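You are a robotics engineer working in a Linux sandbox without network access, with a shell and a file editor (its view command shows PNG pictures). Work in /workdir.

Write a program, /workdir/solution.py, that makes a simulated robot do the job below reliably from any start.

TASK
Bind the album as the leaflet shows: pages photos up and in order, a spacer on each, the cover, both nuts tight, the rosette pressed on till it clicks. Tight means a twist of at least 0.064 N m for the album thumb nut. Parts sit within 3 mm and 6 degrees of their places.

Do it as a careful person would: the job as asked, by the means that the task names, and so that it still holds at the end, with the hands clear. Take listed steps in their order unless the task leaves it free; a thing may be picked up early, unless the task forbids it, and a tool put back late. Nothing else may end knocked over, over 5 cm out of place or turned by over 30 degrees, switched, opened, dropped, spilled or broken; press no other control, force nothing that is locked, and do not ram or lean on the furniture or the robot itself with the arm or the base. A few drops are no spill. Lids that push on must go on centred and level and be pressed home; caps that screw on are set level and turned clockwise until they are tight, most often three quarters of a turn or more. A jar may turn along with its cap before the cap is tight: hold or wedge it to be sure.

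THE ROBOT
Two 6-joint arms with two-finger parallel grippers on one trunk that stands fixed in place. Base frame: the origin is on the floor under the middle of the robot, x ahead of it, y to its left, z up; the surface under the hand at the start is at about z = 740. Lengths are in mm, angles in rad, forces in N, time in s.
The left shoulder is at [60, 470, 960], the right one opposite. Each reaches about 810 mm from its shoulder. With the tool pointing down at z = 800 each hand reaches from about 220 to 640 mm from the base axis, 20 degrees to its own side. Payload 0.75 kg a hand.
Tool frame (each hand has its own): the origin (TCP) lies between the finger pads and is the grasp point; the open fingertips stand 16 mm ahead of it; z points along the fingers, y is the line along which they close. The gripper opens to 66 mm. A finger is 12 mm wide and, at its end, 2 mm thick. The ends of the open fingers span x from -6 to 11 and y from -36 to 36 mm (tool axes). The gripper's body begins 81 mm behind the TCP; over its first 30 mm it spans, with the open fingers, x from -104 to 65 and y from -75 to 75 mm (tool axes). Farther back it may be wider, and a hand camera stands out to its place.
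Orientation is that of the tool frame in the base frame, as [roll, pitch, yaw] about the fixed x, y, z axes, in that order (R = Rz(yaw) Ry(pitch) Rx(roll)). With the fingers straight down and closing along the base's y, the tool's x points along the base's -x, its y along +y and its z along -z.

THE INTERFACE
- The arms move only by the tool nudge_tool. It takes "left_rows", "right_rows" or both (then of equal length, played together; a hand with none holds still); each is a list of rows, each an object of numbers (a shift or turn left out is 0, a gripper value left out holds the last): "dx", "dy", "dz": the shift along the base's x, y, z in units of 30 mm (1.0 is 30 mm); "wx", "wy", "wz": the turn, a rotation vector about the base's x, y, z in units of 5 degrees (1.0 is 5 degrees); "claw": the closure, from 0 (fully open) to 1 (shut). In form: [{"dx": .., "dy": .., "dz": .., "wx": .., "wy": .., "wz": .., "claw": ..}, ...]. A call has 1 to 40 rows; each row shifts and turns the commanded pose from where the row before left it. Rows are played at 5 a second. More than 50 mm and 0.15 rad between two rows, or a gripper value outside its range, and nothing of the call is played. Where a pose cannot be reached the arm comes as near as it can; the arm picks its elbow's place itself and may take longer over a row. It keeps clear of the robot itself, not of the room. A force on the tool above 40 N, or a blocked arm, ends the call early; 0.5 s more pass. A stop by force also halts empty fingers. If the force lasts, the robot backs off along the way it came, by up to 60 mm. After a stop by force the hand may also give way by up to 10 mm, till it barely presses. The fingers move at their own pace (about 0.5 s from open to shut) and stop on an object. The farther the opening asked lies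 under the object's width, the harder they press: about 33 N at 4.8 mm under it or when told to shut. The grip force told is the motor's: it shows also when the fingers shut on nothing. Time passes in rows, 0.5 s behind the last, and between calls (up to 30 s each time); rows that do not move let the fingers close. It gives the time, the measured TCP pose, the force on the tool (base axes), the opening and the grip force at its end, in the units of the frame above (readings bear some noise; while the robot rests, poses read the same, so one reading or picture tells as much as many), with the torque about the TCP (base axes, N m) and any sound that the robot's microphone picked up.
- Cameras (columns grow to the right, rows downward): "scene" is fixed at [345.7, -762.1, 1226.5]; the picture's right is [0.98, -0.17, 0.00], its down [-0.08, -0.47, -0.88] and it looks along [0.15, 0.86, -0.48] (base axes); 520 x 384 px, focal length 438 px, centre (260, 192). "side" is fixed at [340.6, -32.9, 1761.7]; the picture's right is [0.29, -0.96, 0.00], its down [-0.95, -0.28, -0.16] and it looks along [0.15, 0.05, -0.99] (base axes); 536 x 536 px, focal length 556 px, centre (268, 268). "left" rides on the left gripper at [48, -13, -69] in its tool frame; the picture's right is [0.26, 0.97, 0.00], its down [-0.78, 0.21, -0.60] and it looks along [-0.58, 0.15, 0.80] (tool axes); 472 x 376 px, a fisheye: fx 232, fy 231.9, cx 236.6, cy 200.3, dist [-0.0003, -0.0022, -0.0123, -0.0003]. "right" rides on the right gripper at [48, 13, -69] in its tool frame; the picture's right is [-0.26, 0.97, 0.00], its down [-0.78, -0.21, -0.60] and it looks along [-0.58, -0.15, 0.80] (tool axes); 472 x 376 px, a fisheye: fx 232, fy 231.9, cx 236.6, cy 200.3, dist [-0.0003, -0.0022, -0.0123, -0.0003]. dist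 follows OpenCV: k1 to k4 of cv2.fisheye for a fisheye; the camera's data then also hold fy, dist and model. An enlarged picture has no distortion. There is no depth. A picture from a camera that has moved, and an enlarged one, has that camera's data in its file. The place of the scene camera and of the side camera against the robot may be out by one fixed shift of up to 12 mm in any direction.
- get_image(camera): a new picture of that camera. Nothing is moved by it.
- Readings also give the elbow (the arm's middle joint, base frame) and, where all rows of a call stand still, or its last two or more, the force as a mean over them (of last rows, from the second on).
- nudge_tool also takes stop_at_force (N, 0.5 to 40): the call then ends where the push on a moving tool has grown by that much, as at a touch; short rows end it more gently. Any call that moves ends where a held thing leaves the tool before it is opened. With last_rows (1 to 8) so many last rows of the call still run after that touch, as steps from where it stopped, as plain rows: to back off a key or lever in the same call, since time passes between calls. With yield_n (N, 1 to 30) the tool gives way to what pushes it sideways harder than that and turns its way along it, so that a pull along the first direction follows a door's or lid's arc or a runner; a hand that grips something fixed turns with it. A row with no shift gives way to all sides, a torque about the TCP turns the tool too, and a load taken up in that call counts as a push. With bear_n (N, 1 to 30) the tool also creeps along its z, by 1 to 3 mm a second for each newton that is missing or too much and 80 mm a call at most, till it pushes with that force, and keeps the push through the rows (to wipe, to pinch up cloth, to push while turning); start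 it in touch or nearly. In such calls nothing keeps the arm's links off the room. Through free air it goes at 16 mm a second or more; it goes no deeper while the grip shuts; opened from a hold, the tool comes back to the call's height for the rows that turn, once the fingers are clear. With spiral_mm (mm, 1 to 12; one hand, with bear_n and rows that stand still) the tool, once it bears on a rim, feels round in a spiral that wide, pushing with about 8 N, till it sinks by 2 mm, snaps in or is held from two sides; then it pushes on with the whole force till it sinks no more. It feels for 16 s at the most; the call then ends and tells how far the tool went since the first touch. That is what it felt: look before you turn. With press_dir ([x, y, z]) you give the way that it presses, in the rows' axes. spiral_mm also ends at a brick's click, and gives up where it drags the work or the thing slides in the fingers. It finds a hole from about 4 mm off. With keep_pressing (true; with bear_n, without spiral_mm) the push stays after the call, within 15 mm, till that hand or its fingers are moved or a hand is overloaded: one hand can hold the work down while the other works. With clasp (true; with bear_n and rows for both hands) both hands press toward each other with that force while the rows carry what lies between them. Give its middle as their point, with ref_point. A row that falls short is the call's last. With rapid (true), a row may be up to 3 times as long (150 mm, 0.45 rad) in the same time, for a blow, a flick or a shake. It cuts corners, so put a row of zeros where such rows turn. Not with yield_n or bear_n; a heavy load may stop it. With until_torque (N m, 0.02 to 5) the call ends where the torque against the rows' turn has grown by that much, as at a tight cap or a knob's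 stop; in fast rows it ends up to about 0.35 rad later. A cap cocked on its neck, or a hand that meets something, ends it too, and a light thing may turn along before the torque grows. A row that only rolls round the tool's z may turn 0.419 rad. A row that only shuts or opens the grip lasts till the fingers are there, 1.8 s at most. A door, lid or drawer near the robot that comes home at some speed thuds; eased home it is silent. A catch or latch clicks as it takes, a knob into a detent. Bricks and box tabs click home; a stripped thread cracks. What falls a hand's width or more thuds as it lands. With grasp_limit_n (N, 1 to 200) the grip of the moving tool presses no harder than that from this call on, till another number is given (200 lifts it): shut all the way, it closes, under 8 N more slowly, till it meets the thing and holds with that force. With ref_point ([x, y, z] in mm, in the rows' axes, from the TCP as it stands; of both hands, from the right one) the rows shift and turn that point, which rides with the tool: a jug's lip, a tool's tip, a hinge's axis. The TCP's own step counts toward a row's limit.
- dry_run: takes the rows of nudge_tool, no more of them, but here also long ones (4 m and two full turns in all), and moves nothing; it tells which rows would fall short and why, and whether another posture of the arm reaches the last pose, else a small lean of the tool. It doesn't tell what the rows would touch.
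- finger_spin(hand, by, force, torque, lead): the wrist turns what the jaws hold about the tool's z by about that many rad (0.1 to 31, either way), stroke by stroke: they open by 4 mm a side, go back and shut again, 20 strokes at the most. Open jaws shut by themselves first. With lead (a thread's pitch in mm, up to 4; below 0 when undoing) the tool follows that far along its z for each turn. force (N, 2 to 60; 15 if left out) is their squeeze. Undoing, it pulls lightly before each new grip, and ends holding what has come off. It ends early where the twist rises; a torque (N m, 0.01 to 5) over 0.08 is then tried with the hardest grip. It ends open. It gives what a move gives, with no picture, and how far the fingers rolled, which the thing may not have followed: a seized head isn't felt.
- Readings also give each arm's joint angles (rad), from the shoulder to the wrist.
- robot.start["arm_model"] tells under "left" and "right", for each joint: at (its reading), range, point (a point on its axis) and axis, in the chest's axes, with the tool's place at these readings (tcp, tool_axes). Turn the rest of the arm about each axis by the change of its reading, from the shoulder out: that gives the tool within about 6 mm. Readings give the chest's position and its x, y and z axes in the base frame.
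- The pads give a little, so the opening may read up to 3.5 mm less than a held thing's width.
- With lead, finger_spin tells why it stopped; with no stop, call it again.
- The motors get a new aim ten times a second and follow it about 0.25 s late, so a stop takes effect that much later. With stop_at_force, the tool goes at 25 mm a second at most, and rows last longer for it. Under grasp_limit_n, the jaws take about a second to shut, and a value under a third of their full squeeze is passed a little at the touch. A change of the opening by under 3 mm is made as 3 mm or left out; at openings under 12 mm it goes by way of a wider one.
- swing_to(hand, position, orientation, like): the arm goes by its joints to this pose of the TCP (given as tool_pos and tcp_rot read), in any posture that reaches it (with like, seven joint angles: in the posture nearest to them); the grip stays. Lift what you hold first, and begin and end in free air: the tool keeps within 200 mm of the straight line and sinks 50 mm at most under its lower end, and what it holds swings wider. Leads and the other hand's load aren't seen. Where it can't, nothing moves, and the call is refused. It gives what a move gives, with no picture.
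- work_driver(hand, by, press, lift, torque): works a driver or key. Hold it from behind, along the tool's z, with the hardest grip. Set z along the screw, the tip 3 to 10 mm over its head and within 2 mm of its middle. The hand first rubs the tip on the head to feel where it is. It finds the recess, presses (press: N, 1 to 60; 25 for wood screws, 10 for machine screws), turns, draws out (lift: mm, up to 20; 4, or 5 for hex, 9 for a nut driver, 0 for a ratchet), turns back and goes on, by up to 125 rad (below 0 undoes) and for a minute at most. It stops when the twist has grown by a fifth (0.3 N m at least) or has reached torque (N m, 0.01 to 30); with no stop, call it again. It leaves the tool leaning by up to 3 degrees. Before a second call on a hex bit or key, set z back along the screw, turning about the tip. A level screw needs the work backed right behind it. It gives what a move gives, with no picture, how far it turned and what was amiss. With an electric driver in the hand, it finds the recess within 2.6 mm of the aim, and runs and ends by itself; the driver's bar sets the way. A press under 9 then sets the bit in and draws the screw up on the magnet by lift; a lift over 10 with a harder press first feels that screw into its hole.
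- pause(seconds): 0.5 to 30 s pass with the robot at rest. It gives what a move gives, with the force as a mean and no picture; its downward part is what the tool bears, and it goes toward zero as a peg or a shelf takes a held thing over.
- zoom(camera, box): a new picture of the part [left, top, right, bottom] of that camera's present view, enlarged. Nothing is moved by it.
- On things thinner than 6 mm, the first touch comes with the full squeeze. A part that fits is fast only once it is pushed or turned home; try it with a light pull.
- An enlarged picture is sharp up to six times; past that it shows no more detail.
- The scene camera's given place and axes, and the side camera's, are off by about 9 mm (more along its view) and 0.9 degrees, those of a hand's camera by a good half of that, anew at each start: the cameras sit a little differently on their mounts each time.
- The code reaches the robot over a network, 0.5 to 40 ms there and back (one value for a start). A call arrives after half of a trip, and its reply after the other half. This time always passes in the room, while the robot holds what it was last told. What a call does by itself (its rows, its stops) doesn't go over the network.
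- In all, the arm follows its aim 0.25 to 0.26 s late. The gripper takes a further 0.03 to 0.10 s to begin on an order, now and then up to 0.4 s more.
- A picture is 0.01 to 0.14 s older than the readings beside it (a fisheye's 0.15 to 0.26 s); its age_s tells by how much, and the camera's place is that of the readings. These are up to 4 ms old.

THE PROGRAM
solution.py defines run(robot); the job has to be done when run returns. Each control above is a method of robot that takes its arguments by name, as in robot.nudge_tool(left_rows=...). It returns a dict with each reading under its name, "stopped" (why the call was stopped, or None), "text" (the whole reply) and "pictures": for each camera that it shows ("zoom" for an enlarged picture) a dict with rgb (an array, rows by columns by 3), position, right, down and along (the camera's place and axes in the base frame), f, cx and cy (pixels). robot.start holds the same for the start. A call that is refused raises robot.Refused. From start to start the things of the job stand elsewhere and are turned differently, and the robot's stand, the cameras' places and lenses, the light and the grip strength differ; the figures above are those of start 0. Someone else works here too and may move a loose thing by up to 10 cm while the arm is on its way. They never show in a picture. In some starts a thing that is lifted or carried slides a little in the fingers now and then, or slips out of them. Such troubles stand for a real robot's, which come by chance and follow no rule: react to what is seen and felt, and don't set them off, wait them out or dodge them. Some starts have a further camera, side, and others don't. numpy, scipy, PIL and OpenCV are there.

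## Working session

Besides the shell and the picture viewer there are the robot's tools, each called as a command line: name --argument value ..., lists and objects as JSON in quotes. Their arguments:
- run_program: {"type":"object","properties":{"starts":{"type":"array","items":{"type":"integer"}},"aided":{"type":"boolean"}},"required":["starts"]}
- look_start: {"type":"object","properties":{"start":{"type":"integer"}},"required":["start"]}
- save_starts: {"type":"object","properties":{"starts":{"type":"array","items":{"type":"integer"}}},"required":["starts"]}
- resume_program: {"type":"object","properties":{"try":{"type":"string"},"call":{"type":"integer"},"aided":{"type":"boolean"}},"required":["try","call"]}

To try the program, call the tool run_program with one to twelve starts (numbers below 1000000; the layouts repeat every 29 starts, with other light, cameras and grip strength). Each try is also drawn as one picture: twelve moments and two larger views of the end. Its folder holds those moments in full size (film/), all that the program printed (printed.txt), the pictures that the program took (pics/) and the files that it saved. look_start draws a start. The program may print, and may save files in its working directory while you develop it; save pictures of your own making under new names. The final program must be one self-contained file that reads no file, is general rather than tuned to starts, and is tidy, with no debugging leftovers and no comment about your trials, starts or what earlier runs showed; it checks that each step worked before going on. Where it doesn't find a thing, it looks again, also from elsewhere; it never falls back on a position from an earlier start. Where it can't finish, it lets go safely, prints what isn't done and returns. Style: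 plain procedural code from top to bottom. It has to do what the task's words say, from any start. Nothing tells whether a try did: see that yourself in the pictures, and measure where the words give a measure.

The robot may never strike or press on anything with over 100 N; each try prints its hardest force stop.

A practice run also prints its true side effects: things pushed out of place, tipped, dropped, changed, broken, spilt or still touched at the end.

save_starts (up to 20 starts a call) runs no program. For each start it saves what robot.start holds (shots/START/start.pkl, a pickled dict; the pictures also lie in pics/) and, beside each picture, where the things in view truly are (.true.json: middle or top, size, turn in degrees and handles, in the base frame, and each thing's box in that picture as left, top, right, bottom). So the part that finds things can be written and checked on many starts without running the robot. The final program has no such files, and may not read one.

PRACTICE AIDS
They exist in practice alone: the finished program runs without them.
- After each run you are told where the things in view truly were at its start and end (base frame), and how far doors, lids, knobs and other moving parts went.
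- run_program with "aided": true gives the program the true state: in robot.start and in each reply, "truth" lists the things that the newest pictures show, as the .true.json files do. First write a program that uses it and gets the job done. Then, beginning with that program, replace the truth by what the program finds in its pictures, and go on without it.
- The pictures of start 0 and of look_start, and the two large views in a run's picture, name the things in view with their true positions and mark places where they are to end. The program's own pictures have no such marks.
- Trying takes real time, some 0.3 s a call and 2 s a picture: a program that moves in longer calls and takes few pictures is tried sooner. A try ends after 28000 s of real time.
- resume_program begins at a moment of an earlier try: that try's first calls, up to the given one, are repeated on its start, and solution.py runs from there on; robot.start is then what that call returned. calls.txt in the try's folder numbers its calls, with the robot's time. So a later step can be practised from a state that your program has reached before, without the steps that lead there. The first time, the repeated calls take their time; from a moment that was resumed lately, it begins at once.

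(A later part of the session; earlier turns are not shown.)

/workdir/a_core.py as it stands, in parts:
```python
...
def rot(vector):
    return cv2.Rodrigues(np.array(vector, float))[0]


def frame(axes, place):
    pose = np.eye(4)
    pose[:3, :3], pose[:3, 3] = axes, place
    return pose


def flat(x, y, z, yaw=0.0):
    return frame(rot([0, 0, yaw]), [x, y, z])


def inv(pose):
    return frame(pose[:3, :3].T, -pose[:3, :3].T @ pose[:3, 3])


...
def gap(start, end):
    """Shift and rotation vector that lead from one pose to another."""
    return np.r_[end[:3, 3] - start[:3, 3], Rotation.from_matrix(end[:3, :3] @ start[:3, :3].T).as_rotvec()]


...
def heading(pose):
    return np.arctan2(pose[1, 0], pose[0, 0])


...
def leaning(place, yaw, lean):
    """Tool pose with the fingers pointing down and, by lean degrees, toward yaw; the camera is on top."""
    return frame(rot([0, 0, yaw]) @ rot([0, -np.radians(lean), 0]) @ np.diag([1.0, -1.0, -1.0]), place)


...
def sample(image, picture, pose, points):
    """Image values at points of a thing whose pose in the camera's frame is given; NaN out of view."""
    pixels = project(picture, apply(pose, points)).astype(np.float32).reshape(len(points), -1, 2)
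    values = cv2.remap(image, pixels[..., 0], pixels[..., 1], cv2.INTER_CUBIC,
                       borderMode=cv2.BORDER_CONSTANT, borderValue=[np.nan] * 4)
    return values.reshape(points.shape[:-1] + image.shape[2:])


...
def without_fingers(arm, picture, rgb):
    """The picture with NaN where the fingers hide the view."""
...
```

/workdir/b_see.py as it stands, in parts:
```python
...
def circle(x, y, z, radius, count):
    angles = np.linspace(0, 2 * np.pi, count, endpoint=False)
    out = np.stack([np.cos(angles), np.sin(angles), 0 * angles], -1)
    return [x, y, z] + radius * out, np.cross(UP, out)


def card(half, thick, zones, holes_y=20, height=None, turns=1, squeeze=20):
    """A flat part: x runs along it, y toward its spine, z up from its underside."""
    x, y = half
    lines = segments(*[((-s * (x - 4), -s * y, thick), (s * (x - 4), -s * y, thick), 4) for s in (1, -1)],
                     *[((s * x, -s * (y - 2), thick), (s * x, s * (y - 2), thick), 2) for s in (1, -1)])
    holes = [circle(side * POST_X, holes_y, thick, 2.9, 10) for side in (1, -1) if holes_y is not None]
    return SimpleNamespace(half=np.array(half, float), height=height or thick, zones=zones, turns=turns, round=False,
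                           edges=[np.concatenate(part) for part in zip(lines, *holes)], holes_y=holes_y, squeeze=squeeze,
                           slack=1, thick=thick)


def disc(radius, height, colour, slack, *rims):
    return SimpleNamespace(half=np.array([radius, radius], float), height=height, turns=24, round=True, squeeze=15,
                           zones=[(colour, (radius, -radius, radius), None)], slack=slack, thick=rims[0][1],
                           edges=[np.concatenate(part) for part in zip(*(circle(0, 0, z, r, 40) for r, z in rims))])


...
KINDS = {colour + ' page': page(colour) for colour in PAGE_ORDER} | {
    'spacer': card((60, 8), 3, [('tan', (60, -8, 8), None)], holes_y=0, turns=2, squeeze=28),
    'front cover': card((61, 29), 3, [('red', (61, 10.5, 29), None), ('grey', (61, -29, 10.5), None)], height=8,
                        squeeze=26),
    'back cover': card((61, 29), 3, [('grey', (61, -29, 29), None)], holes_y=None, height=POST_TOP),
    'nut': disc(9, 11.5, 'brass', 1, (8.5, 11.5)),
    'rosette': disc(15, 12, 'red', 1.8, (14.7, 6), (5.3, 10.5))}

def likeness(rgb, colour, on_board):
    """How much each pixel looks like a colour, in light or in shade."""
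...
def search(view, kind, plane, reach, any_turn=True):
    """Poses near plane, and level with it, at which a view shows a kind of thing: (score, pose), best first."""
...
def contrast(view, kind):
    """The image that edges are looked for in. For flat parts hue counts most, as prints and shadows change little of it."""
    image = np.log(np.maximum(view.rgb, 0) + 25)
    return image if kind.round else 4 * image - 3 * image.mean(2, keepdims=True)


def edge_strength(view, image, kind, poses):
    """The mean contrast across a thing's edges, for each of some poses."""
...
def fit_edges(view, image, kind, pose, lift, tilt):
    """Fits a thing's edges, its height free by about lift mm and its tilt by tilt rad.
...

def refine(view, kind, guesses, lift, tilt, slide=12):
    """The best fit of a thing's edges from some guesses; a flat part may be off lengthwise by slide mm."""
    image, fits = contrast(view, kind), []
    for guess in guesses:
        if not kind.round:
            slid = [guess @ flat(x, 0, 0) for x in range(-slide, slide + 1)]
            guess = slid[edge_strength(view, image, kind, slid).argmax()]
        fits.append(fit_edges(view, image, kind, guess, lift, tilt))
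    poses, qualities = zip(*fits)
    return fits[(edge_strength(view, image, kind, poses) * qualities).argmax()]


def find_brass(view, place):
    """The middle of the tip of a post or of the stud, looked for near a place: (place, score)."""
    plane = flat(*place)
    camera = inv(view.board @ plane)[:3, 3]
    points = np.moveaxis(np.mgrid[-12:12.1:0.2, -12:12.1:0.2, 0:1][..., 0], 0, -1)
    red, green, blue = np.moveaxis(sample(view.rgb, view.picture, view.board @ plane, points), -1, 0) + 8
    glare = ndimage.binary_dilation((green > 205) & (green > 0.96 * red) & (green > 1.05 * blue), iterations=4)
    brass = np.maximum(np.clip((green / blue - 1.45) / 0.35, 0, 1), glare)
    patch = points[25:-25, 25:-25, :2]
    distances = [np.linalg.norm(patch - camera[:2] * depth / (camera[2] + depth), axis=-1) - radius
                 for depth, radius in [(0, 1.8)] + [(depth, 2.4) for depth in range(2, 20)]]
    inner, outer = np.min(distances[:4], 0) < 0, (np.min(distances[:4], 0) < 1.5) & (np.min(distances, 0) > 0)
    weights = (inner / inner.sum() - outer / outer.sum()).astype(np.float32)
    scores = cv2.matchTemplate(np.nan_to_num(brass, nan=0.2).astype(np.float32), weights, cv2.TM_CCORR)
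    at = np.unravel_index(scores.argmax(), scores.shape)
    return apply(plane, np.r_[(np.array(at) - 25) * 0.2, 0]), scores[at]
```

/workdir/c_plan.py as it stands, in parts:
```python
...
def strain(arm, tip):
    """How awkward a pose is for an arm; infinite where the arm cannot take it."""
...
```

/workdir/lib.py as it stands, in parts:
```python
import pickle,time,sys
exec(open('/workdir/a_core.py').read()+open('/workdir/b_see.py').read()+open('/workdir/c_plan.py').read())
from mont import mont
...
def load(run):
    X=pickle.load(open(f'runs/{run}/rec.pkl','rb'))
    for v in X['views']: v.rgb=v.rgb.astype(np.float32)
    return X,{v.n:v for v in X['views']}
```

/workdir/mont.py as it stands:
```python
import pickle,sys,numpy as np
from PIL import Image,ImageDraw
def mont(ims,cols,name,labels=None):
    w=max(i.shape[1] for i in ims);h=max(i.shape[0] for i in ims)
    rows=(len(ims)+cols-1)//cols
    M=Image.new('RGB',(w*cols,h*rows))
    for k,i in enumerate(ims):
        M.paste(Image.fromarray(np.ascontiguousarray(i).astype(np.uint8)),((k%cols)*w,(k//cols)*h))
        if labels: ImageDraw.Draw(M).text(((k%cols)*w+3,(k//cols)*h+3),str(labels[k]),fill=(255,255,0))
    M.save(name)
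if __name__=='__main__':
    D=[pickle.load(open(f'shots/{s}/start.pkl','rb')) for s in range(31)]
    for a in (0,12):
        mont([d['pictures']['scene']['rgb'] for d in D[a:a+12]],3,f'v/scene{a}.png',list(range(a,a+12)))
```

```bash
cd /workdir && cat > t48.py <<'E'
from lib import *
import glob
for run in sys.argv[1:]:
    X,V=load(run)
    for n,v in V.items():
        for name,g,a,r in v.fits:
            if a==(1,(0.015,0.03)) :
                rep=X['rec'][n-2][2]; key={'spacer':'spacer','front cover':'front cover'}.get(name,name.split()[0]+' album')
                T=[t for t in rep.get('truth',[]) if key in t['name']]
                if not T or name=='spacer': continue
                t=max(T,key=lambda t:t['centre'][2])
                e=gap(g[3],r[0])
                print(run,n,name,'q %.2f'%r[1],'fit z %.1f pitch %.1f roll %.1f'%(r[0][2,3],-np.degrees(r[0][2,0]),np.degrees(r[0][2,1])),'tip z %.1f'%v.tip[2,3],'| true centre-748.5 %.1f tilt %s'%(t['centre'][2]-748.5,t['tilt']),np.array(t['foot_top_z'])-746, 'd',(e*K).round(1)[[0,2,4]])
E
python3 t48.py 033_start6 | head -24; python3 t48.py 033_start1 | sed -n 5,9p;  python3 t48.py 033_start3 | tail -9; python3 t48.py 033_start8 | head -6
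```

```text
033_start6 53 red page q 0.80 fit z 53.3 pitch 1.3 roll 0.4 tip z 53.5 | true centre-748.5 50.5 tilt 3 [47. 59.] d [-3.4  0.3 16.6]
033_start6 55 red page q 0.94 fit z 41.9 pitch 2.0 roll -0.3 tip z 45.1 | true centre-748.5 41.5 tilt 2 [39. 49.] d [ 3.3 -2.9 35.7]
033_start6 57 red page q 0.90 fit z 33.0 pitch 0.5 roll 0.0 tip z 36.3 | true centre-748.5 33.5 tilt 0 [33. 39.] d [ 0.5 -0.  12.1]
033_start6 59 red page q 0.95 fit z 25.1 pitch -1.3 roll 0.0 tip z 28.2 | true centre-748.5 25.5 tilt 1 [24. 31.] d [ -0.7   0.1 -21.8]
033_start6 108 cream page q 0.97 fit z 54.4 pitch 0.5 roll 0.5 tip z 53.9 | true centre-748.5 54.5 tilt 1 [53. 60.] d [0.1 0.1 6.7]
033_start6 110 cream page q 0.99 fit z 43.9 pitch 0.1 roll 0.0 tip z 43.4 | true centre-748.5 43.5 tilt 0 [43. 49.] d [ 0.1 -0.   2.6]
033_start6 113 cream page q 0.95 fit z 31.4 pitch 0.1 roll 0.4 tip z 30.9 | true centre-748.5 31.5 tilt 0 [31. 37.] d [0.1 0.  0.1]
033_start6 115 cream page q 0.90 fit z 23.8 pitch 0.1 roll -0.0 tip z 23.2 | true centre-748.5 23.5 tilt 0 [24. 29.] d [ 0.  -0.   0.3]
033_start6 164 green page q 0.77 fit z 57.1 pitch 4.2 roll -0.0 tip z 54.5 | true centre-748.5 50.5 tilt 4 [46. 59.] d [-5.   2.4 72.1]
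033_start6 166 green page q 0.68 fit z 43.4 pitch 9.1 roll 0.0 tip z 42.2 | true centre-748.5 38.5 tilt 0 [38. 44.] d [ 11.   -1.1 158.1]
033_start6 179 green page q 0.99 fit z 54.5 pitch 1.1 roll 0.3 tip z 55.8 | true centre-748.5 54.5 tilt 1 [53. 61.] d [ 0.4 -0.3 18.8]
033_start6 181 green page q 0.99 fit z 44.8 pitch -0.4 roll -0.1 tip z 46.0 | true centre-748.5 44.5 tilt 0 [44. 50.] d [-0.2  0.1 -3.4]
033_start6 184 green page q 0.92 fit z 32.0 pitch 0.6 roll 0.4 tip z 33.1 | true centre-748.5 31.5 tilt 0 [31. 37.] d [0.2 0.1 5.3]
033_start6 186 green page q 0.95 fit z 23.7 pitch -0.2 roll 0.2 tip z 24.6 | true centre-748.5 23.5 tilt 0 [23. 29.] d [-0.2  0.1 -4.1]
033_start6 235 pink page q 0.73 fit z 57.3 pitch 0.7 roll 0.4 tip z 55.2 | true centre-748.5 54.5 tilt 2 [51. 62.] d [-3.3  0.4 16.8]
033_start6 237 pink page q 0.99 fit z 40.0 pitch 1.8 roll 0.3 tip z 41.0 | true centre-748.5 39.5 tilt 2 [37. 47.] d [ 3.2 -3.1 27.5]
033_start6 240 pink page q 0.98 fit z 31.3 pitch 0.2 roll 0.2 tip z 32.3 | true centre-748.5 31.5 tilt 0 [31. 37.] d [ 0.1 -0.   3.8]
033_start6 242 pink page q 0.97 fit z 25.6 pitch 0.3 roll 0.3 tip z 26.6 | true centre-748.5 25.5 tilt 0 [25. 31.] d [ 0.1 -0.   2.4]
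033_start6 291 blue page q 0.96 fit z 53.5 pitch 0.3 roll 0.6 tip z 53.5 | true centre-748.5 53.5 tilt 1 [53. 60.] d [ 0.  -0.1  4.3]
033_start6 293 blue page q 0.96 fit z 43.5 pitch 0.3 roll 0.2 tip z 43.5 | true centre-748.5 43.5 tilt 1 [43. 49.] d [ 0.1 -0.   3.1]
033_start6 296 blue page q 0.96 fit z 32.5 pitch 0.5 roll 0.0 tip z 32.2 | true centre-748.5 32.5 tilt 0 [32. 38.] d [0.3 0.3 8.5]
033_start6 298 blue page q 0.88 fit z 25.1 pitch -0.2 roll 0.3 tip z 24.7 | true centre-748.5 25.5 tilt 0 [25. 30.] d [-0.2  0.1 -5.9]
033_start6 356 front cover q 0.94 fit z 51.2 pitch 1.3 roll -0.7 tip z 52.3 | true centre-748.5 53.5 tilt 1 [50. 61.] d [ 0.5 -1.2 17.8]
033_start6 358 front cover q 0.88 fit z 45.4 pitch -0.3 roll 0.2 tip z 44.9 | true centre-748.5 46.5 tilt 0 [44. 54.] d [-0.5  0.8 -4.4]
033_start1 108 cream page q 0.97 fit z 54.3 pitch 0.4 roll 0.1 tip z 54.3 | true centre-748.5 54.5 tilt 0 [54. 60.] d [ 0.1 -0.1  7.4]
033_start1 110 cream page q 0.98 fit z 40.6 pitch 2.7 roll -0.7 tip z 44.0 | true centre-748.5 40.5 tilt 3 [37. 48.] d [-0.  -3.4 48.1]
033_start1 112 cream page q 0.97 fit z 32.4 pitch 0.5 roll 0.4 tip z 35.8 | true centre-748.5 32.5 tilt 1 [31. 38.] d [ 0.  -0.1  4.7]
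033_start1 114 cream page q 0.98 fit z 25.0 pitch -0.7 roll 0.1 tip z 28.4 | true centre-748.5 24.5 tilt 1 [24. 31.] d [  0.    0.1 -15.3]
033_start1 169 green page q 0.99 fit z 54.8 pitch 0.3 roll 0.2 tip z 55.3 | true centre-748.5 54.5 tilt 1 [54. 61.] d [ 0.3 -0.1  8.3]
033_start3 275 blue page q 0.95 fit z 30.0 pitch -0.5 roll 0.7 tip z 34.0 | true centre-748.5 30.5 tilt 1 [30. 36.] d [-0.3 -0.1 -8.3]
033_start3 277 blue page q 0.87 fit z 24.3 pitch -1.6 roll 0.1 tip z 28.7 | true centre-748.5 25.5 tilt 0 [25. 31.] d [ -0.7  -0.4 -32.6]
033_start3 312 front cover q 0.84 fit z 53.5 pitch 2.3 roll 0.5 tip z 52.7 | true centre-748.5 52.5 tilt 2 [49. 62.] d [-1.1 -1.6 39.4]
033_start3 314 front cover q 0.89 fit z 41.3 pitch -1.5 roll 0.2 tip z 43.4 | true centre-748.5 43.5 tilt 1 [41. 51.] d [  0.8  -2.9 -23.9]
033_start3 316 front cover q 0.88 fit z 36.9 pitch -0.4 roll 0.3 tip z 39.1 | true centre-748.5 39.5 tilt 0 [37. 46.] d [ 0.2 -0.1 -5.3]
033_start3 318 front cover q 0.99 fit z 53.6 pitch -0.2 roll 0.6 tip z 55.7 | true centre-748.5 56.5 tilt 1 [54. 63.] d [0.3 0.1 7.7]
033_start3 320 front cover q 0.92 fit z 44.2 pitch -1.1 roll -0.0 tip z 46.5 | true centre-748.5 46.5 tilt 0 [45. 54.] d [ -0.7  -0.2 -15.5]
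033_start3 323 front cover q 0.94 fit z 30.9 pitch 1.0 roll -0.2 tip z 33.1 | true centre-748.5 33.5 tilt 1 [31. 41.] d [ 1.   0.  11.6]
033_start3 325 front cover q 0.98 fit z 27.0 pitch -0.2 roll -0.4 tip z 29.0 | true centre-748.5 29.5 tilt 1 [27. 37.] d [-0.2  0.2 -6.2]
033_start8 53 red page q 0.75 fit z 53.3 pitch 10.1 roll -0.1 tip z 55.4 | true centre-748.5 51.5 tilt 4 [48. 61.] d [  3.4  -2.4 179.5]
033_start8 55 red page q 0.97 fit z 41.8 pitch -6.3 roll -0.2 tip z 45.3 | true centre-748.5 41.5 tilt 6 [35. 54.] d [  -3.3   -2.1 -108.7]
033_start8 58 red page q 0.98 fit z 30.9 pitch -0.9 roll 0.3 tip z 34.4 | true centre-748.5 30.5 tilt 1 [30. 37.] d [ -0.1   0.1 -18.6]
033_start8 60 red page q 0.97 fit z 24.6 pitch 0.1 roll -0.4 tip z 28.0 | true centre-748.5 24.5 tilt 0 [24. 30.] d [0.2 0.1 7.5]
033_start8 94 cream page q 0.96 fit z 54.4 pitch 0.1 roll 0.3 tip z 54.9 | true centre-748.5 54.5 tilt 1 [54. 60.] d [ 0.  -0.2  2. ]
033_start8 96 cream page q 0.98 fit z 43.4 pitch 0.3 roll -0.2 tip z 43.9 | true centre-748.5 43.5 tilt 0 [43. 48.] d [0.1 0.  4.2]
```

```bash
cd /workdir && cp a_core.py a_core_v4.py && cp b_see.py b_see_v4.py && cp c_plan.py c_plan_v4.py && cp d_work.py d_work_v4.py
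python3 - <<'E'
import re
s=open('b_see.py').read()
s=s.replace('''def card(half, thick, zones, holes_y=20, height=None, turns=1, squeeze=20):''','''def card(half, thick, zones, holes_y=20, height=None, turns=1, squeeze=20, depth=5.5):''')
s=s.replace('''                           slack=1, thick=thick)''','''                           slack=1, thick=thick, depth=depth)''')
s=s.replace('''def disc(radius, height, colour, slack, *rims):
    return SimpleNamespace(half=np.array([radius, radius], float), height=height, turns=24, round=True, squeeze=15,
                           zones=[(colour, (radius, -radius, radius), None)], slack=slack, thick=rims[0][1],
''','''def disc(radius, height, colour, slack, depth, *rims):
    return SimpleNamespace(half=np.array([radius, radius], float), height=height, turns=48, round=True, squeeze=15,
                           zones=[(colour, (radius, -radius, radius), None)], slack=slack, thick=rims[0][1], depth=depth,
''')
s=s.replace("holes_y=0, turns=2, squeeze=28)","holes_y=0, turns=2, squeeze=28, depth=3)")
s=s.replace("disc(9, 11.5, 'brass', 1, (8.5, 11.5))","disc(9, 11.5, 'brass', 1, -2.5, (8.5, 11.5))")
s=s.replace("disc(15, 12, 'red', 1.8, (14.7, 6), (5.3, 10.5))","disc(15, 12, 'red', 1.8, -1.5, (14.7, 6), (5.3, 10.5))")
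a=s.index('def refine(');b=s.index('def find_brass(')
s=s[:a]+'''def refine(view, kind, guesses, lift, tilt, slide=12):
    """Fits of a thing's edges from some guesses, best first: (pose, quality). A flat part may be off lengthwise by slide mm."""
    image, fits = contrast(view, kind), []
    for guess in guesses:
        if not kind.round:
            slid = [guess @ flat(x, 0, 0) for x in range(-slide, slide + 1)]
            guess = slid[edge_strength(view, image, kind, slid).argmax()]
        fits.append(fit_edges(view, image, kind, guess, lift, tilt))
    return sorted(fits, key=lambda fit: -edge_strength(view, image, kind, [fit[0]])[0] * fit[1])


def colour_share(view, kind, pose, colour, extent, but=None):
    """How much of what shows of a zone of a flat part has a colour."""
    half, low, high = extent
    points = np.moveaxis(np.mgrid[2 - half:half - 1:2, low + 2:high - 1:1, kind.thick:kind.thick + 1][..., 0], 0, -1)
    rgb = sample(cv2.GaussianBlur(view.rgb, (5, 5), 1), view.picture, view.board @ pose, points)
    x, y = points[..., 0], points[..., 1]
    shown = np.isfinite(rgb[..., 0]) & ((abs(x) > but[0] + 3) | (y < but[1] - 3) | (y > but[2] + 3) if but else True)
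    return ((likeness(rgb, colour, np.False_) > 0.3) & shown).sum() / (shown.sum() + 1)


'''+s[b:]
open('b_see.py','w').write(s)
E
cat > t49.py <<'E'
from lib import *
import glob
D=[]
for d in sorted(glob.glob('runs/033_*')):
    run=d.split('/')[1]
    X,V=load(run)
    for n,v in V.items():
        for name,g,a,r in v.fits:
            k=KINDS[name]
            if k.round or a==(1,(0.015,0.03)) or r[1]<0.7: continue
            sh=[colour_share(v,k,r[0],*z) for z in k.zones]+[colour_share(v,k,r[0],z[0],z[2]) for z in k.zones if z[2]]
            D.append((run,n,name,a,r[1],r[0],sh))
    del X,V
pickle.dump(D,open('t49.pkl','wb'))
for name in KINDS:
    E=[d for d in D if d[2]==name]
    if not E: continue
    S=np.array([d[6] for d in E]);print(name,len(E),np.percentile(S,[0,5,25,50,100],axis=0).T.tolist() and np.percentile(S,[0,5,25,50,100],axis=0).T)
    for d in E:
        if min(d[6][:len(KINDS[name].zones)])<0.75 or (len(d[6])>len(KINDS[name].zones) and d[6][-1]>0.4): print('    ',d[0],d[1],d[3],round(d[4],2),d[5][:3,3],np.array(d[6]))
E
python3 t49.py 2>&1 | cut -c1-150 | head -150
```

```text
red page 33 [[0.09 0.12 0.65 0.85 1.  ]
 [0.   0.   0.   0.   0.62]]
     033_start16 70 (1, (0.01, 0.02)) 0.82 [-54.04   0.07   4.3 ] [0.11 0.62]
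     033_start16 80 (1, (0.01, 0.02)) 0.81 [-54.75  -1.68   4.12] [0.15 0.58]
     033_start16 90 (1, (0.01, 0.02)) 0.82 [-53.86  -0.25   4.06] [0.14 0.6 ]
     033_start16 100 (1, (0.01, 0.02)) 0.96 [-55.59   1.85   4.68] [0.09 0.59]
     033_start16 104 (6, 0.13) 0.95 [  73.92 -151.45    8.16] [0.69 0.  ]
     033_start16 109 (3, 0.04) 0.94 [  74.47 -154.9    10.78] [0.65 0.  ]
     033_start16 167 (3, 0.04) 0.95 [  73.94 -154.86   10.48] [0.65 0.  ]
     033_start16 186 (1, (0.01, 0.02)) 0.97 [-51.89   1.18   5.46] [0.64 0.  ]
     033_start16 200 (1, (0.01, 0.02)) 0.91 [-50.68  -4.44  19.39] [0.64 0.  ]
     033_start16 214 (1, (0.01, 0.02)) 0.83 [-53.26   0.06   4.12] [0.64 0.  ]
cream page 43 [[0.66 0.73 0.92 0.95 1.  ]
 [0.12 0.24 0.28 0.33 0.99]]
     033_start27 165 (3, 0.04) 0.95 [-79.89 155.11   7.34] [0.98 0.42]
     033_start6 102 (3, 0.04) 0.98 [-79.96 155.06   7.18] [0.85 0.43]
     033_start8 103 (6, 0.13) 0.81 [-44.56  23.46   3.62] [0.73 0.12]
     033_start8 120 (6, 0.13) 0.75 [-38.05  -6.77   1.76] [0.77 0.42]
     033_start8 120 (6, 0.13) 0.91 [-52.14 -10.81  36.68] [0.72 0.34]
     033_start8 123 (3, 0.04) 0.73 [-50.01 -10.27  37.57] [0.66 0.33]
     033_start8 175 (6, 0.13) 0.89 [-61.19 -31.04  20.21] [0.93 0.92]
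     033_start8 223 (6, 0.13) 0.91 [-61.31 -31.26  20.13] [0.92 0.94]
     033_start8 230 (6, 0.13) 0.84 [-54.35 -50.98   7.02] [1.   0.99]
     033_start8 233 (3, 0.04) 0.86 [-54.47 -51.23   6.03] [1.   0.99]
     033_start8 294 (3, 0.04) 0.84 [-55.25 -52.     5.98] [1.   0.99]
     033_start8 353 (3, 0.04) 0.84 [-55.83 -52.19   6.09] [1.   0.99]
     033_start8 411 (3, 0.04) 0.84 [-54.07 -52.09   6.32] [1.   0.99]
     033_start8 469 (3, 0.04) 0.83 [-50.92 -50.95   6.61] [1.   0.99]
green page 24 [[0.84 0.9  0.93 0.98 1.  ]
 [0.03 0.03 0.04 0.05 0.11]]
pink page 35 [[0.78 0.84 0.94 0.96 1.  ]
 [0.   0.   0.01 0.04 0.19]]
blue page 31 [[0.94 0.95 0.96 0.96 1.  ]
 [0.02 0.03 0.04 0.06 0.16]]
spacer 133 [[0.92 0.93 0.96 0.98 1.  ]]
front cover 21 [[0.95 0.95 0.96 0.98 1.  ]
 [0.77 0.77 0.8  0.88 0.93]]
back cover 17 [[0.8  0.86 0.9  0.96 0.97]]
```

```bash
cd /workdir && python3 - <<'E'
s=open('b_see.py').read()
a=s.index('def find_brass(')
s=s[:a]+'''def is_sound(view, kind, pose, quality):
    """Whether a fit can be trusted: edges where they should be, the right colours, and a page's photos up."""
    if kind.round:
        return quality > 0.9
    return (quality > 0.8 and all(colour_share(view, kind, pose, *zone) > 0.72 for zone in kind.zones)
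            and all(colour_share(view, kind, pose, colour, photos) < 0.6 for colour, _, photos in kind.zones if photos))


'''+s[a:]
open('b_see.py','w').write(s)
E
cat > t50.py <<'E'
from lib import *
import time
def test(run,ns,name,key):
    X,V=load(run); S=pickle.load(open(f'runs/{run}/states.pkl','rb')); album=pickle.loads(S[min(S)])['album']
    k=KINDS[name]
    for n in ns:
        v=V[n];t0=time.time()
        planes=[(flat(*inv(v.board)[:2,3],h),330) for h in (5,18,32)]
        planes+=[(album@frame(rot(t),[0,0,h]),70) for h in (12,26) for t in ([0.35,0,0],[0.7,0,0],[-0.35,0,0],[0,0.25,0],[0,-0.25,0])]
        G=[(s,p) for pl,r in planes for s,p in search(v,k,pl,r) if s>0.33]
        G=sorted(G,key=lambda g:-g[0])[:12]
        F=refine(v,k,[p for s,p in G],6,0.13)
        F=refine(v,k,[p for p,q in F[:3]],6,0.13,slide=2) if F else []
        T=[t for t in X['rec'][n-2][2].get('truth',[]) if key in t['name']]
        print(n,'%.1fs'%(time.time()-t0),len(G),[(t['centre'],t['tilt']) for t in T])
        for p,q in F[:3]: print('     ',round(q,2),is_sound(v,k,p,q),p[:3,3],np.degrees([heading(p),np.arcsin(p[2,1]),-np.arcsin(p[2,0])]))
test('033_start8',[103,106,110,113,116,120,123,130],'cream page','cream')
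test('033_start16',[70,100,104],'red page','red alb')
test('033_start16',[270,304],'cream page','cream')
test('033_start16',[379],'green page','green')
test('033_start16',[438,447,469],'pink page','pink')
E
python3 t50.py
```

```text
103 4.0s 12 [([509.0, 93.0, 769.0], 35)]
      0.98 True [-51.12  -5.14  22.45] [ 0.38 33.9  -0.37]
      0.89 True [-56.21  -5.91  10.23] [ 0.61 27.53 -2.4 ]
      0.78 False [-51.36  -7.74  24.2 ] [ 0.2  20.75 -0.62]
106 3.7s 6 [([509.0, 93.0, 769.0], 34)]
      0.67 False [-43.44  -8.63  23.84] [ 0.26 18.31 -0.35]
      0.72 False [-89.7   10.13   1.71] [-179.13   -0.11   -1.9 ]
      0.67 False [-96.3  -16.63  16.24] [  5.05  -3.09 -15.09]
110 4.0s 12 [([509.0, 93.0, 769.0], 34)]
      0.84 True [-52.22  -8.31   7.96] [ 0.57 27.64 -0.77]
      0.78 False [-49.75  -5.89  26.58] [ 0.84 24.46 -2.06]
      0.75 False [-51.19  -8.72  17.22] [-0.1  38.04  1.4 ]
113 3.9s 12 [([509.0, 93.0, 769.0], 34)]
      0.77 False [-49.92  -6.14  27.79] [ 0.53 23.11 -1.16]
      0.77 False [-52.09  -8.22   4.85] [ 0.14 27.62 -1.01]
      0.73 False [-51.03  -7.9   18.17] [-0.12 37.93  1.4 ]
116 3.9s 12 [([509.0, 93.0, 769.0], 34)]
      0.73 False [-50.06  -1.93  24.61] [ 0.   25.95  1.3 ]
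      0.77 False [-45.02  -4.83   9.89] [ 0.38 23.59  0.07]
      0.78 False [-30.44  -2.45   2.08] [-1.97  1.56  9.99]
120 4.0s 12 [([509.0, 93.0, 769.0], 34)]
      0.91 True [-54.33  -5.03  12.41] [ 0.13 27.73  2.92]
      0.94 True [-52.13 -10.78  36.79] [ 0.14 -1.17  0.07]
      0.77 False [-51.75  -3.21  11.05] [  0.28 -31.17   1.16]
123 3.8s 12 [([509.0, 93.0, 769.0], 34)]
      0.95 True [-50.95  -4.76  22.38] [ 0.4  33.24  0.1 ]
      0.79 False [-50.25  -1.63  25.14] [ 0.02 24.68  1.89]
      0.78 False [-44.43  -4.96  10.8 ] [ 0.38 25.4   0.6 ]
130 3.7s 2 [([505.0, 49.0, 752.0], 168)]
      0.6 False [ 144.65 -131.63    3.42] [-87.99   2.03   1.52]
      0.44 False [ 129.75 -160.56   16.36] [-94.36   0.36  -1.09]
70 3.7s 7 [([541.0, -7.0, 768.0], 34)]
      0.69 False [-72.24 -17.22   3.82] [ 1.96 19.43 -1.88]
      0.71 False [-85.59  -8.    25.76] [ 1.88 17.09 -0.93]
      0.7 False [-58.23 -21.22   4.69] [ 4.48  6.73 -7.32]
100 2.9s 12 [([557.0, -7.0, 767.0], 34)]
      0.94 False [  67.12 -137.94   17.59] [ 0.75 -0.55 -0.4 ]
      0.95 False [  72.79 -150.49    9.09] [ 0.1  -2.41 -0.16]
      0.76 False [-54.05  -4.86  22.84] [-0.45 22.83  0.58]
104 3.2s 12 [([557.0, -7.0, 767.0], 34)]
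      0.96 True [-53.66   0.18  23.7 ] [-0.8  33.86  2.01]
      0.97 False [  71.81 -148.83   10.81] [-0.44 -2.76  0.28]
      0.87 True [-53.63  -5.64  22.55] [ 0.18 21.4   0.31]
270 3.2s 11 [([556.0, 0.0, 765.0], 10)]
      1.0 True [-55.39   1.08  19.7 ] [ -0.36 -10.48   0.39]
      1.0 True [-55.21   0.93  19.44] [ -0.38 -10.56   0.43]
      0.95 True [-56.65   1.91  21.62] [-0.02 -8.06 -0.02]
304 3.3s 12 [([556.0, 0.0, 765.0], 10)]
      1.0 True [-54.04   1.13  18.9 ] [ -0.38 -11.47   1.67]
      1.0 True [-54.06   1.08  18.79] [ -0.35 -11.55   1.52]
      1.0 True [-54.1    0.96  18.52] [ -0.28 -11.48   1.21]
379 3.4s 11 [([556.0, 0.0, 770.0], 15)]
      0.96 True [-56.5    2.58  24.96] [  0.06 -14.41   0.03]
      0.96 True [-56.13   1.85  24.05] [  0.39 -14.17  -0.3 ]
      0.96 True [-56.22   1.94  24.21] [  0.4  -14.11  -0.32]
438 3.5s 12 [([555.0, 0.0, 779.0], 3)]
      0.97 True [-56.36   2.13  32.06] [-0.24 -3.38  0.4 ]
      0.97 True [-56.59   2.27  32.32] [-0.16 -3.23  0.31]
      0.97 True [-56.67   2.32  32.41] [-0.14 -3.18  0.28]
447 3.4s 12 [([556.0, 0.0, 775.0], 14)]
      0.98 True [-56.79   2.6   30.08] [ -0.23 -14.67   0.23]
      0.92 True [-41.14  -5.68   7.5 ] [ -0.45 -14.82   0.64]
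      0.82 True [-66.38   2.54  35.46] [  8.85  -0.56 -10.39]
469 3.5s 12 [([556.0, 0.0, 775.0], 14)]
      0.99 True [-54.46   0.88  27.28] [ -0.39 -15.52   0.67]
      0.99 True [-54.47   0.86  27.24] [ -0.38 -15.52   0.63]
      0.99 True [-54.52   0.76  26.99] [ -0.28 -15.52   0.32]
```

```bash
cd /workdir && cat > t50.py <<'E'
from lib import *
import time
def test(run,ns,name,key,stack):
    X,V=load(run); S=pickle.load(open(f'runs/{run}/states.pkl','rb')); album=pickle.loads(S[min(S)])['album']
    k=KINDS[name]
    for n in ns:
        v=V[n];t0=time.time()
        planes=[(flat(*inv(v.board)[:2,3],h),330) for h in (5,18,32)]
        planes+=[(album@frame(rot([roll,0,0]),[0,y,z]),60) for y,z,rolls in ((20,38,np.arange(-0.3,0.9,0.08)),(-28,stack,np.arange(0.1,0.7,0.15)),(28,stack,-np.arange(0.1,0.7,0.15))) for roll in rolls]
        G=[(s,p) for pl,r in planes for s,p in search(v,k,pl,r)[:2 if r>100 else 1] if s>0.33]
        F=refine(v,k,[p for s,p in G],3,0.06)
        T=[t for t in X['rec'][n-2][2].get('truth',[]) if key in t['name']]
        print(n,'%.1fs'%(time.time()-t0),len(G),[(t['centre'],t['tilt']) for t in T])
        im=contrast(v,k)
        for p,q in F[:4]: print('     ',round(q,2),edge_strength(v,im,k,[p]),is_sound(v,k,p,q),p[:3,3],np.degrees([heading(p),np.arcsin(p[2,1]),-np.arcsin(p[2,0])]))
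test('033_start8',[103,106,110,113,116,120,123],'cream page','cream',8)
test('033_start16',[70,100,104],'red page','red alb',3)
test('033_start16',[379],'green page','green',13)
test('033_start16',[438,447],'pink page','pink',18)
E
python3 t50.py
```

```text
103 4.9s 25 [([509.0, 93.0, 769.0], 35)]
      0.99 [0.58] True [-51.12  -5.18  22.37] [ 0.35 33.98 -0.34]
      0.95 [0.58] True [-51.    -4.81  22.83] [ 0.24 33.21  0.21]
      0.94 [0.58] True [-51.    -4.79  22.97] [ 0.24 33.14  0.2 ]
      0.93 [0.47] True [-47.67  -5.5   14.49] [ 0.49 29.19 -1.9 ]
106 4.4s 12 [([509.0, 93.0, 769.0], 34)]
      0.91 [0.49] True [-51.09  -5.77  20.58] [-0.18 33.54  0.65]
      0.9 [0.49] True [-51.04  -5.73  20.68] [-0.18 33.52  0.61]
      0.68 [0.4] False [-49.53  -5.09  24.98] [ 0.88 27.08 -1.42]
      0.67 [0.37] False [-48.82  -5.25  26.51] [ 1.01 25.04 -2.23]
110 4.5s 25 [([509.0, 93.0, 769.0], 34)]
      1.0 [0.56] True [-50.71  -4.62  22.47] [ 0.04 34.2  -0.11]
      1.0 [0.56] True [-50.71  -4.63  22.46] [ 0.05 34.17 -0.1 ]
      0.95 [0.53] True [-50.6   -3.55  23.68] [ 0.28 32.56 -0.33]
      0.78 [0.44] False [-49.81  -5.96  26.47] [ 0.81 24.33 -1.91]
113 4.7s 26 [([509.0, 93.0, 769.0], 34)]
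      1.0 [0.55] True [-50.67  -4.05  23.11] [ 0.25 32.95 -0.32]
      1.0 [0.55] True [-50.67  -4.04  23.11] [ 0.27 32.89 -0.32]
      1.0 [0.55] True [-50.59  -3.86  23.43] [ 0.29 32.53 -0.37]
      0.84 [0.46] True [-51.31  -1.94  20.57] [ 0.24 38.92  2.24]
116 4.7s 23 [([509.0, 93.0, 769.0], 34)]
      0.91 [0.58] True [-50.89  -4.78  22.16] [ 0.38 33.36  0.13]
      0.91 [0.58] True [-50.89  -4.79  22.09] [ 0.38 33.4   0.12]
      0.91 [0.58] True [-50.89  -4.79  22.08] [ 0.38 33.41  0.11]
      0.81 [0.58] True [-51.1   -5.29  21.79] [ 0.49 34.37 -0.35]
120 4.9s 25 [([509.0, 93.0, 769.0], 34)]
      0.95 [0.58] True [-51.06  -4.77  22.79] [ 0.41 33.46  0.1 ]
      0.95 [0.58] True [-51.03  -4.73  23.  ] [ 0.37 33.3   0.23]
      0.95 [0.58] True [-51.03  -4.73  23.02] [ 0.37 33.28  0.23]
      0.95 [0.58] True [-51.02  -4.71  23.15] [ 0.36 33.2   0.27]
123 4.7s 26 [([509.0, 93.0, 769.0], 34)]
      0.98 [0.59] True [-51.05  -5.    22.02] [ 0.5  33.84 -0.25]
      0.95 [0.59] True [-50.94  -4.76  22.37] [ 0.4  33.24  0.11]
      0.95 [0.59] True [-50.94  -4.76  22.38] [ 0.4  33.23  0.11]
      0.95 [0.59] True [-50.95  -4.75  22.48] [ 0.4  33.18  0.11]
70 4.6s 12 [([541.0, -7.0, 768.0], 34)]
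      0.99 [0.57] True [-66.09  -5.03  19.14] [-1.49 29.84  3.6 ]
      0.99 [0.55] True [-70.81  -1.22  25.2 ] [-0.59 31.91  1.72]
      0.96 [0.55] True [-70.39  -1.05  26.11] [-0.65 31.23  2.91]
      0.68 [0.38] False [-75.41 -12.77  10.74] [-1.37 22.14  4.98]
100 4.6s 20 [([557.0, -7.0, 767.0], 34)]
      0.99 [0.57] True [-51.71  -2.56  20.94] [-2.9  30.38  4.15]
      1.0 [0.57] True [-59.19   2.42  29.3 ] [-0.92 32.02  1.28]
      0.99 [0.57] True [-58.36   1.5   27.88] [-1.9  32.09  2.1 ]
      0.93 [0.48] False [  66.97 -137.58   17.73] [ 0.59 -0.49 -0.38]
104 4.4s 26 [([557.0, -7.0, 767.0], 34)]
      0.99 [0.57] True [-53.71  -1.24  23.29] [-1.67 31.08  2.98]
      0.99 [0.57] True [-53.96  -2.37  20.99] [-1.05 30.97  1.54]
      0.98 [0.57] True [-53.61  -1.48  23.19] [-1.52 31.4   3.2 ]
      0.95 [0.52] True [-53.69   0.06  23.24] [-0.53 34.08  1.52]
379 4.4s 19 [([556.0, 0.0, 770.0], 15)]
      0.96 [0.59] True [-55.76   2.48  24.4 ] [ -0.49 -15.96   0.68]
      0.96 [0.58] True [-55.65   1.39  23.29] [  0.33 -14.51  -0.25]
      0.95 [0.58] True [-60.34   4.04  28.73] [ 1.73 -8.53 -2.07]
      1.0 [0.55] True [-49.28  -5.67  14.86] [  0.14 -14.15  -0.11]
438 4.9s 22 [([555.0, 0.0, 779.0], 3)]
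      0.99 [0.59] True [-58.44   3.17  34.07] [ 0.57 -2.   -0.65]
      0.97 [0.58] True [-58.3    3.2   34.08] [ 0.45 -2.21 -0.49]
      0.97 [0.58] True [-58.21   3.23  34.1 ] [ 0.37 -2.35 -0.39]
      0.98 [0.58] True [-54.53   1.01  29.9 ] [-0.4  -5.49  0.6 ]
447 5.0s 22 [([556.0, 0.0, 775.0], 14)]
      0.98 [0.59] True [-56.48   2.41  29.74] [ -0.32 -15.01   0.34]
      0.98 [0.59] True [-55.78   1.81  28.87] [ -0.52 -15.04   0.53]
      0.97 [0.58] True [-57.99   3.54  31.73] [  0.01 -14.03  -0.17]
      0.97 [0.58] True [-58.35   3.48  31.76] [  0.39 -13.52  -0.59]
```

```bash
cd /workdir && cat > t51.py <<'E'
from lib import *
A=[]
for run in ('033_start1','033_start3','033_start6','033_start8','033_start13','033_start27'):
    S=pickle.load(open(f'runs/{run}/states.pkl','rb'));W=pickle.loads(S[min(S)])
    X,V=load(run)
    for name,arm in W['arms'].items():
        pic=[v.picture for v in V.values() if v.arm==name][0]; A.append((name,arm,pic,W['album']))
    del X,V
pickle.dump(A,open('arms.pkl','wb'))
E
python3 t51.py; cat > t52.py <<'E'
from lib import *
A=pickle.load(open('arms.pkl','rb'))
def seen(arm,pic,tip,pts,opening):
    arm.opening=opening
    img=without_fingers(arm,pic,np.ones(pic['rgb'].shape,np.float32))
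    return np.isfinite(sample(img,pic,inv(tip@arm.mount),pts[None])[0,:,0])
ring=circle(0,0,0,4,8)[0]
for side in ('left','right'):
  res=[]
  for opening in (66,):
   for x in (-60,-45,-30,-15,0):
    for y in (-10,-5,0,5,10,15):
     for yaw in (-0.2,0,0.2):
      for z in (52,64):
        tip=leaning([x,y,z],yaw,33);o=[]
        for name,arm,pic,album in A:
            if name!=side: continue
            posts=seen(arm,pic,tip,np.concatenate([ring+[s*40,20,38] for s in (1,-1)]),opening).mean()
            e=[seen(arm,pic,tip,KINDS['red page'].edges[0]+[0,0,h],opening).mean() for h in (3,26)]
            o.append([posts]+e+[strain(arm,album@tip)])
        o=np.array(o);res.append((o[:,0].min()+o[:,1:3].mean(),x,y,yaw,z,o[:,:3].min(0),o[:,3].max()))
  res.sort(key=lambda r:-r[0])
  for x in (-60,-45,-30,-15,0):
    for r in [r for r in res if r[1]==x][:3]: print(side,r[1:])
E
python3 t52.py
```

```text
left (-60, 5, 0.2, 64, array([1., 1., 1.]), np.float64(2.27108366062015))
left (-60, 10, 0.2, 64, array([1., 1., 1.]), np.float64(1.10017587174341))
left (-60, 15, 0.2, 64, array([1., 1., 1.]), np.float64(0.4298674161382634))
left (-45, -5, -0.2, 64, array([1., 1., 1.]), np.float64(0.0))
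left (-45, -5, 0, 64, array([1., 1., 1.]), np.float64(0.7945959319963875))
left (-45, -5, 0.2, 64, array([1., 1., 1.]), np.float64(inf))
left (-30, -5, -0.2, 64, array([1., 1., 1.]), np.float64(0.0))
left (-30, -5, 0, 52, array([1., 1., 1.]), np.float64(3.295040132861757))
left (-30, -5, 0, 64, array([1., 1., 1.]), np.float64(2.6118301228354084))
left (-15, -5, -0.2, 64, array([1., 1., 1.]), np.float64(0.2855485713177416))
left (-15, -5, 0, 52, array([1., 1., 1.]), np.float64(inf))
left (-15, -5, 0, 64, array([1., 1., 1.]), np.float64(inf))
left (0, -5, -0.2, 64, array([1., 1., 1.]), np.float64(1.560482425135114))
left (0, -5, 0, 52, array([1., 1., 1.]), np.float64(inf))
left (0, -5, 0, 64, array([1., 1., 1.]), np.float64(inf))
right (-60, -10, -0.2, 64, array([1., 1., 1.]), np.float64(inf))
right (-60, -5, -0.2, 64, array([1., 1., 1.]), np.float64(inf))
right (-60, 0, -0.2, 64, array([1., 1., 1.]), np.float64(inf))
right (-45, -10, -0.2, 52, array([1., 1., 1.]), np.float64(inf))
right (-45, -10, -0.2, 64, array([1., 1., 1.]), np.float64(inf))
right (-45, -10, 0, 52, array([1., 1., 1.]), np.float64(inf))
right (-30, -10, -0.2, 52, array([1., 1., 1.]), np.float64(inf))
right (-30, -10, -0.2, 64, array([1., 1., 1.]), np.float64(inf))
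right (-30, -10, 0, 52, array([1., 1., 1.]), np.float64(inf))
right (-15, -10, -0.2, 52, array([1., 1., 1.]), np.float64(inf))
right (-15, -10, -0.2, 64, array([1., 1., 1.]), np.float64(inf))
right (-15, -10, 0, 52, array([1., 1., 1.]), np.float64(inf))
right (0, -10, -0.2, 52, array([1., 1., 1.]), np.float64(inf))
right (0, -10, -0.2, 64, array([1., 1., 1.]), np.float64(inf))
right (0, -10, 0, 52, array([1., 1., 1.]), np.float64(inf))
```

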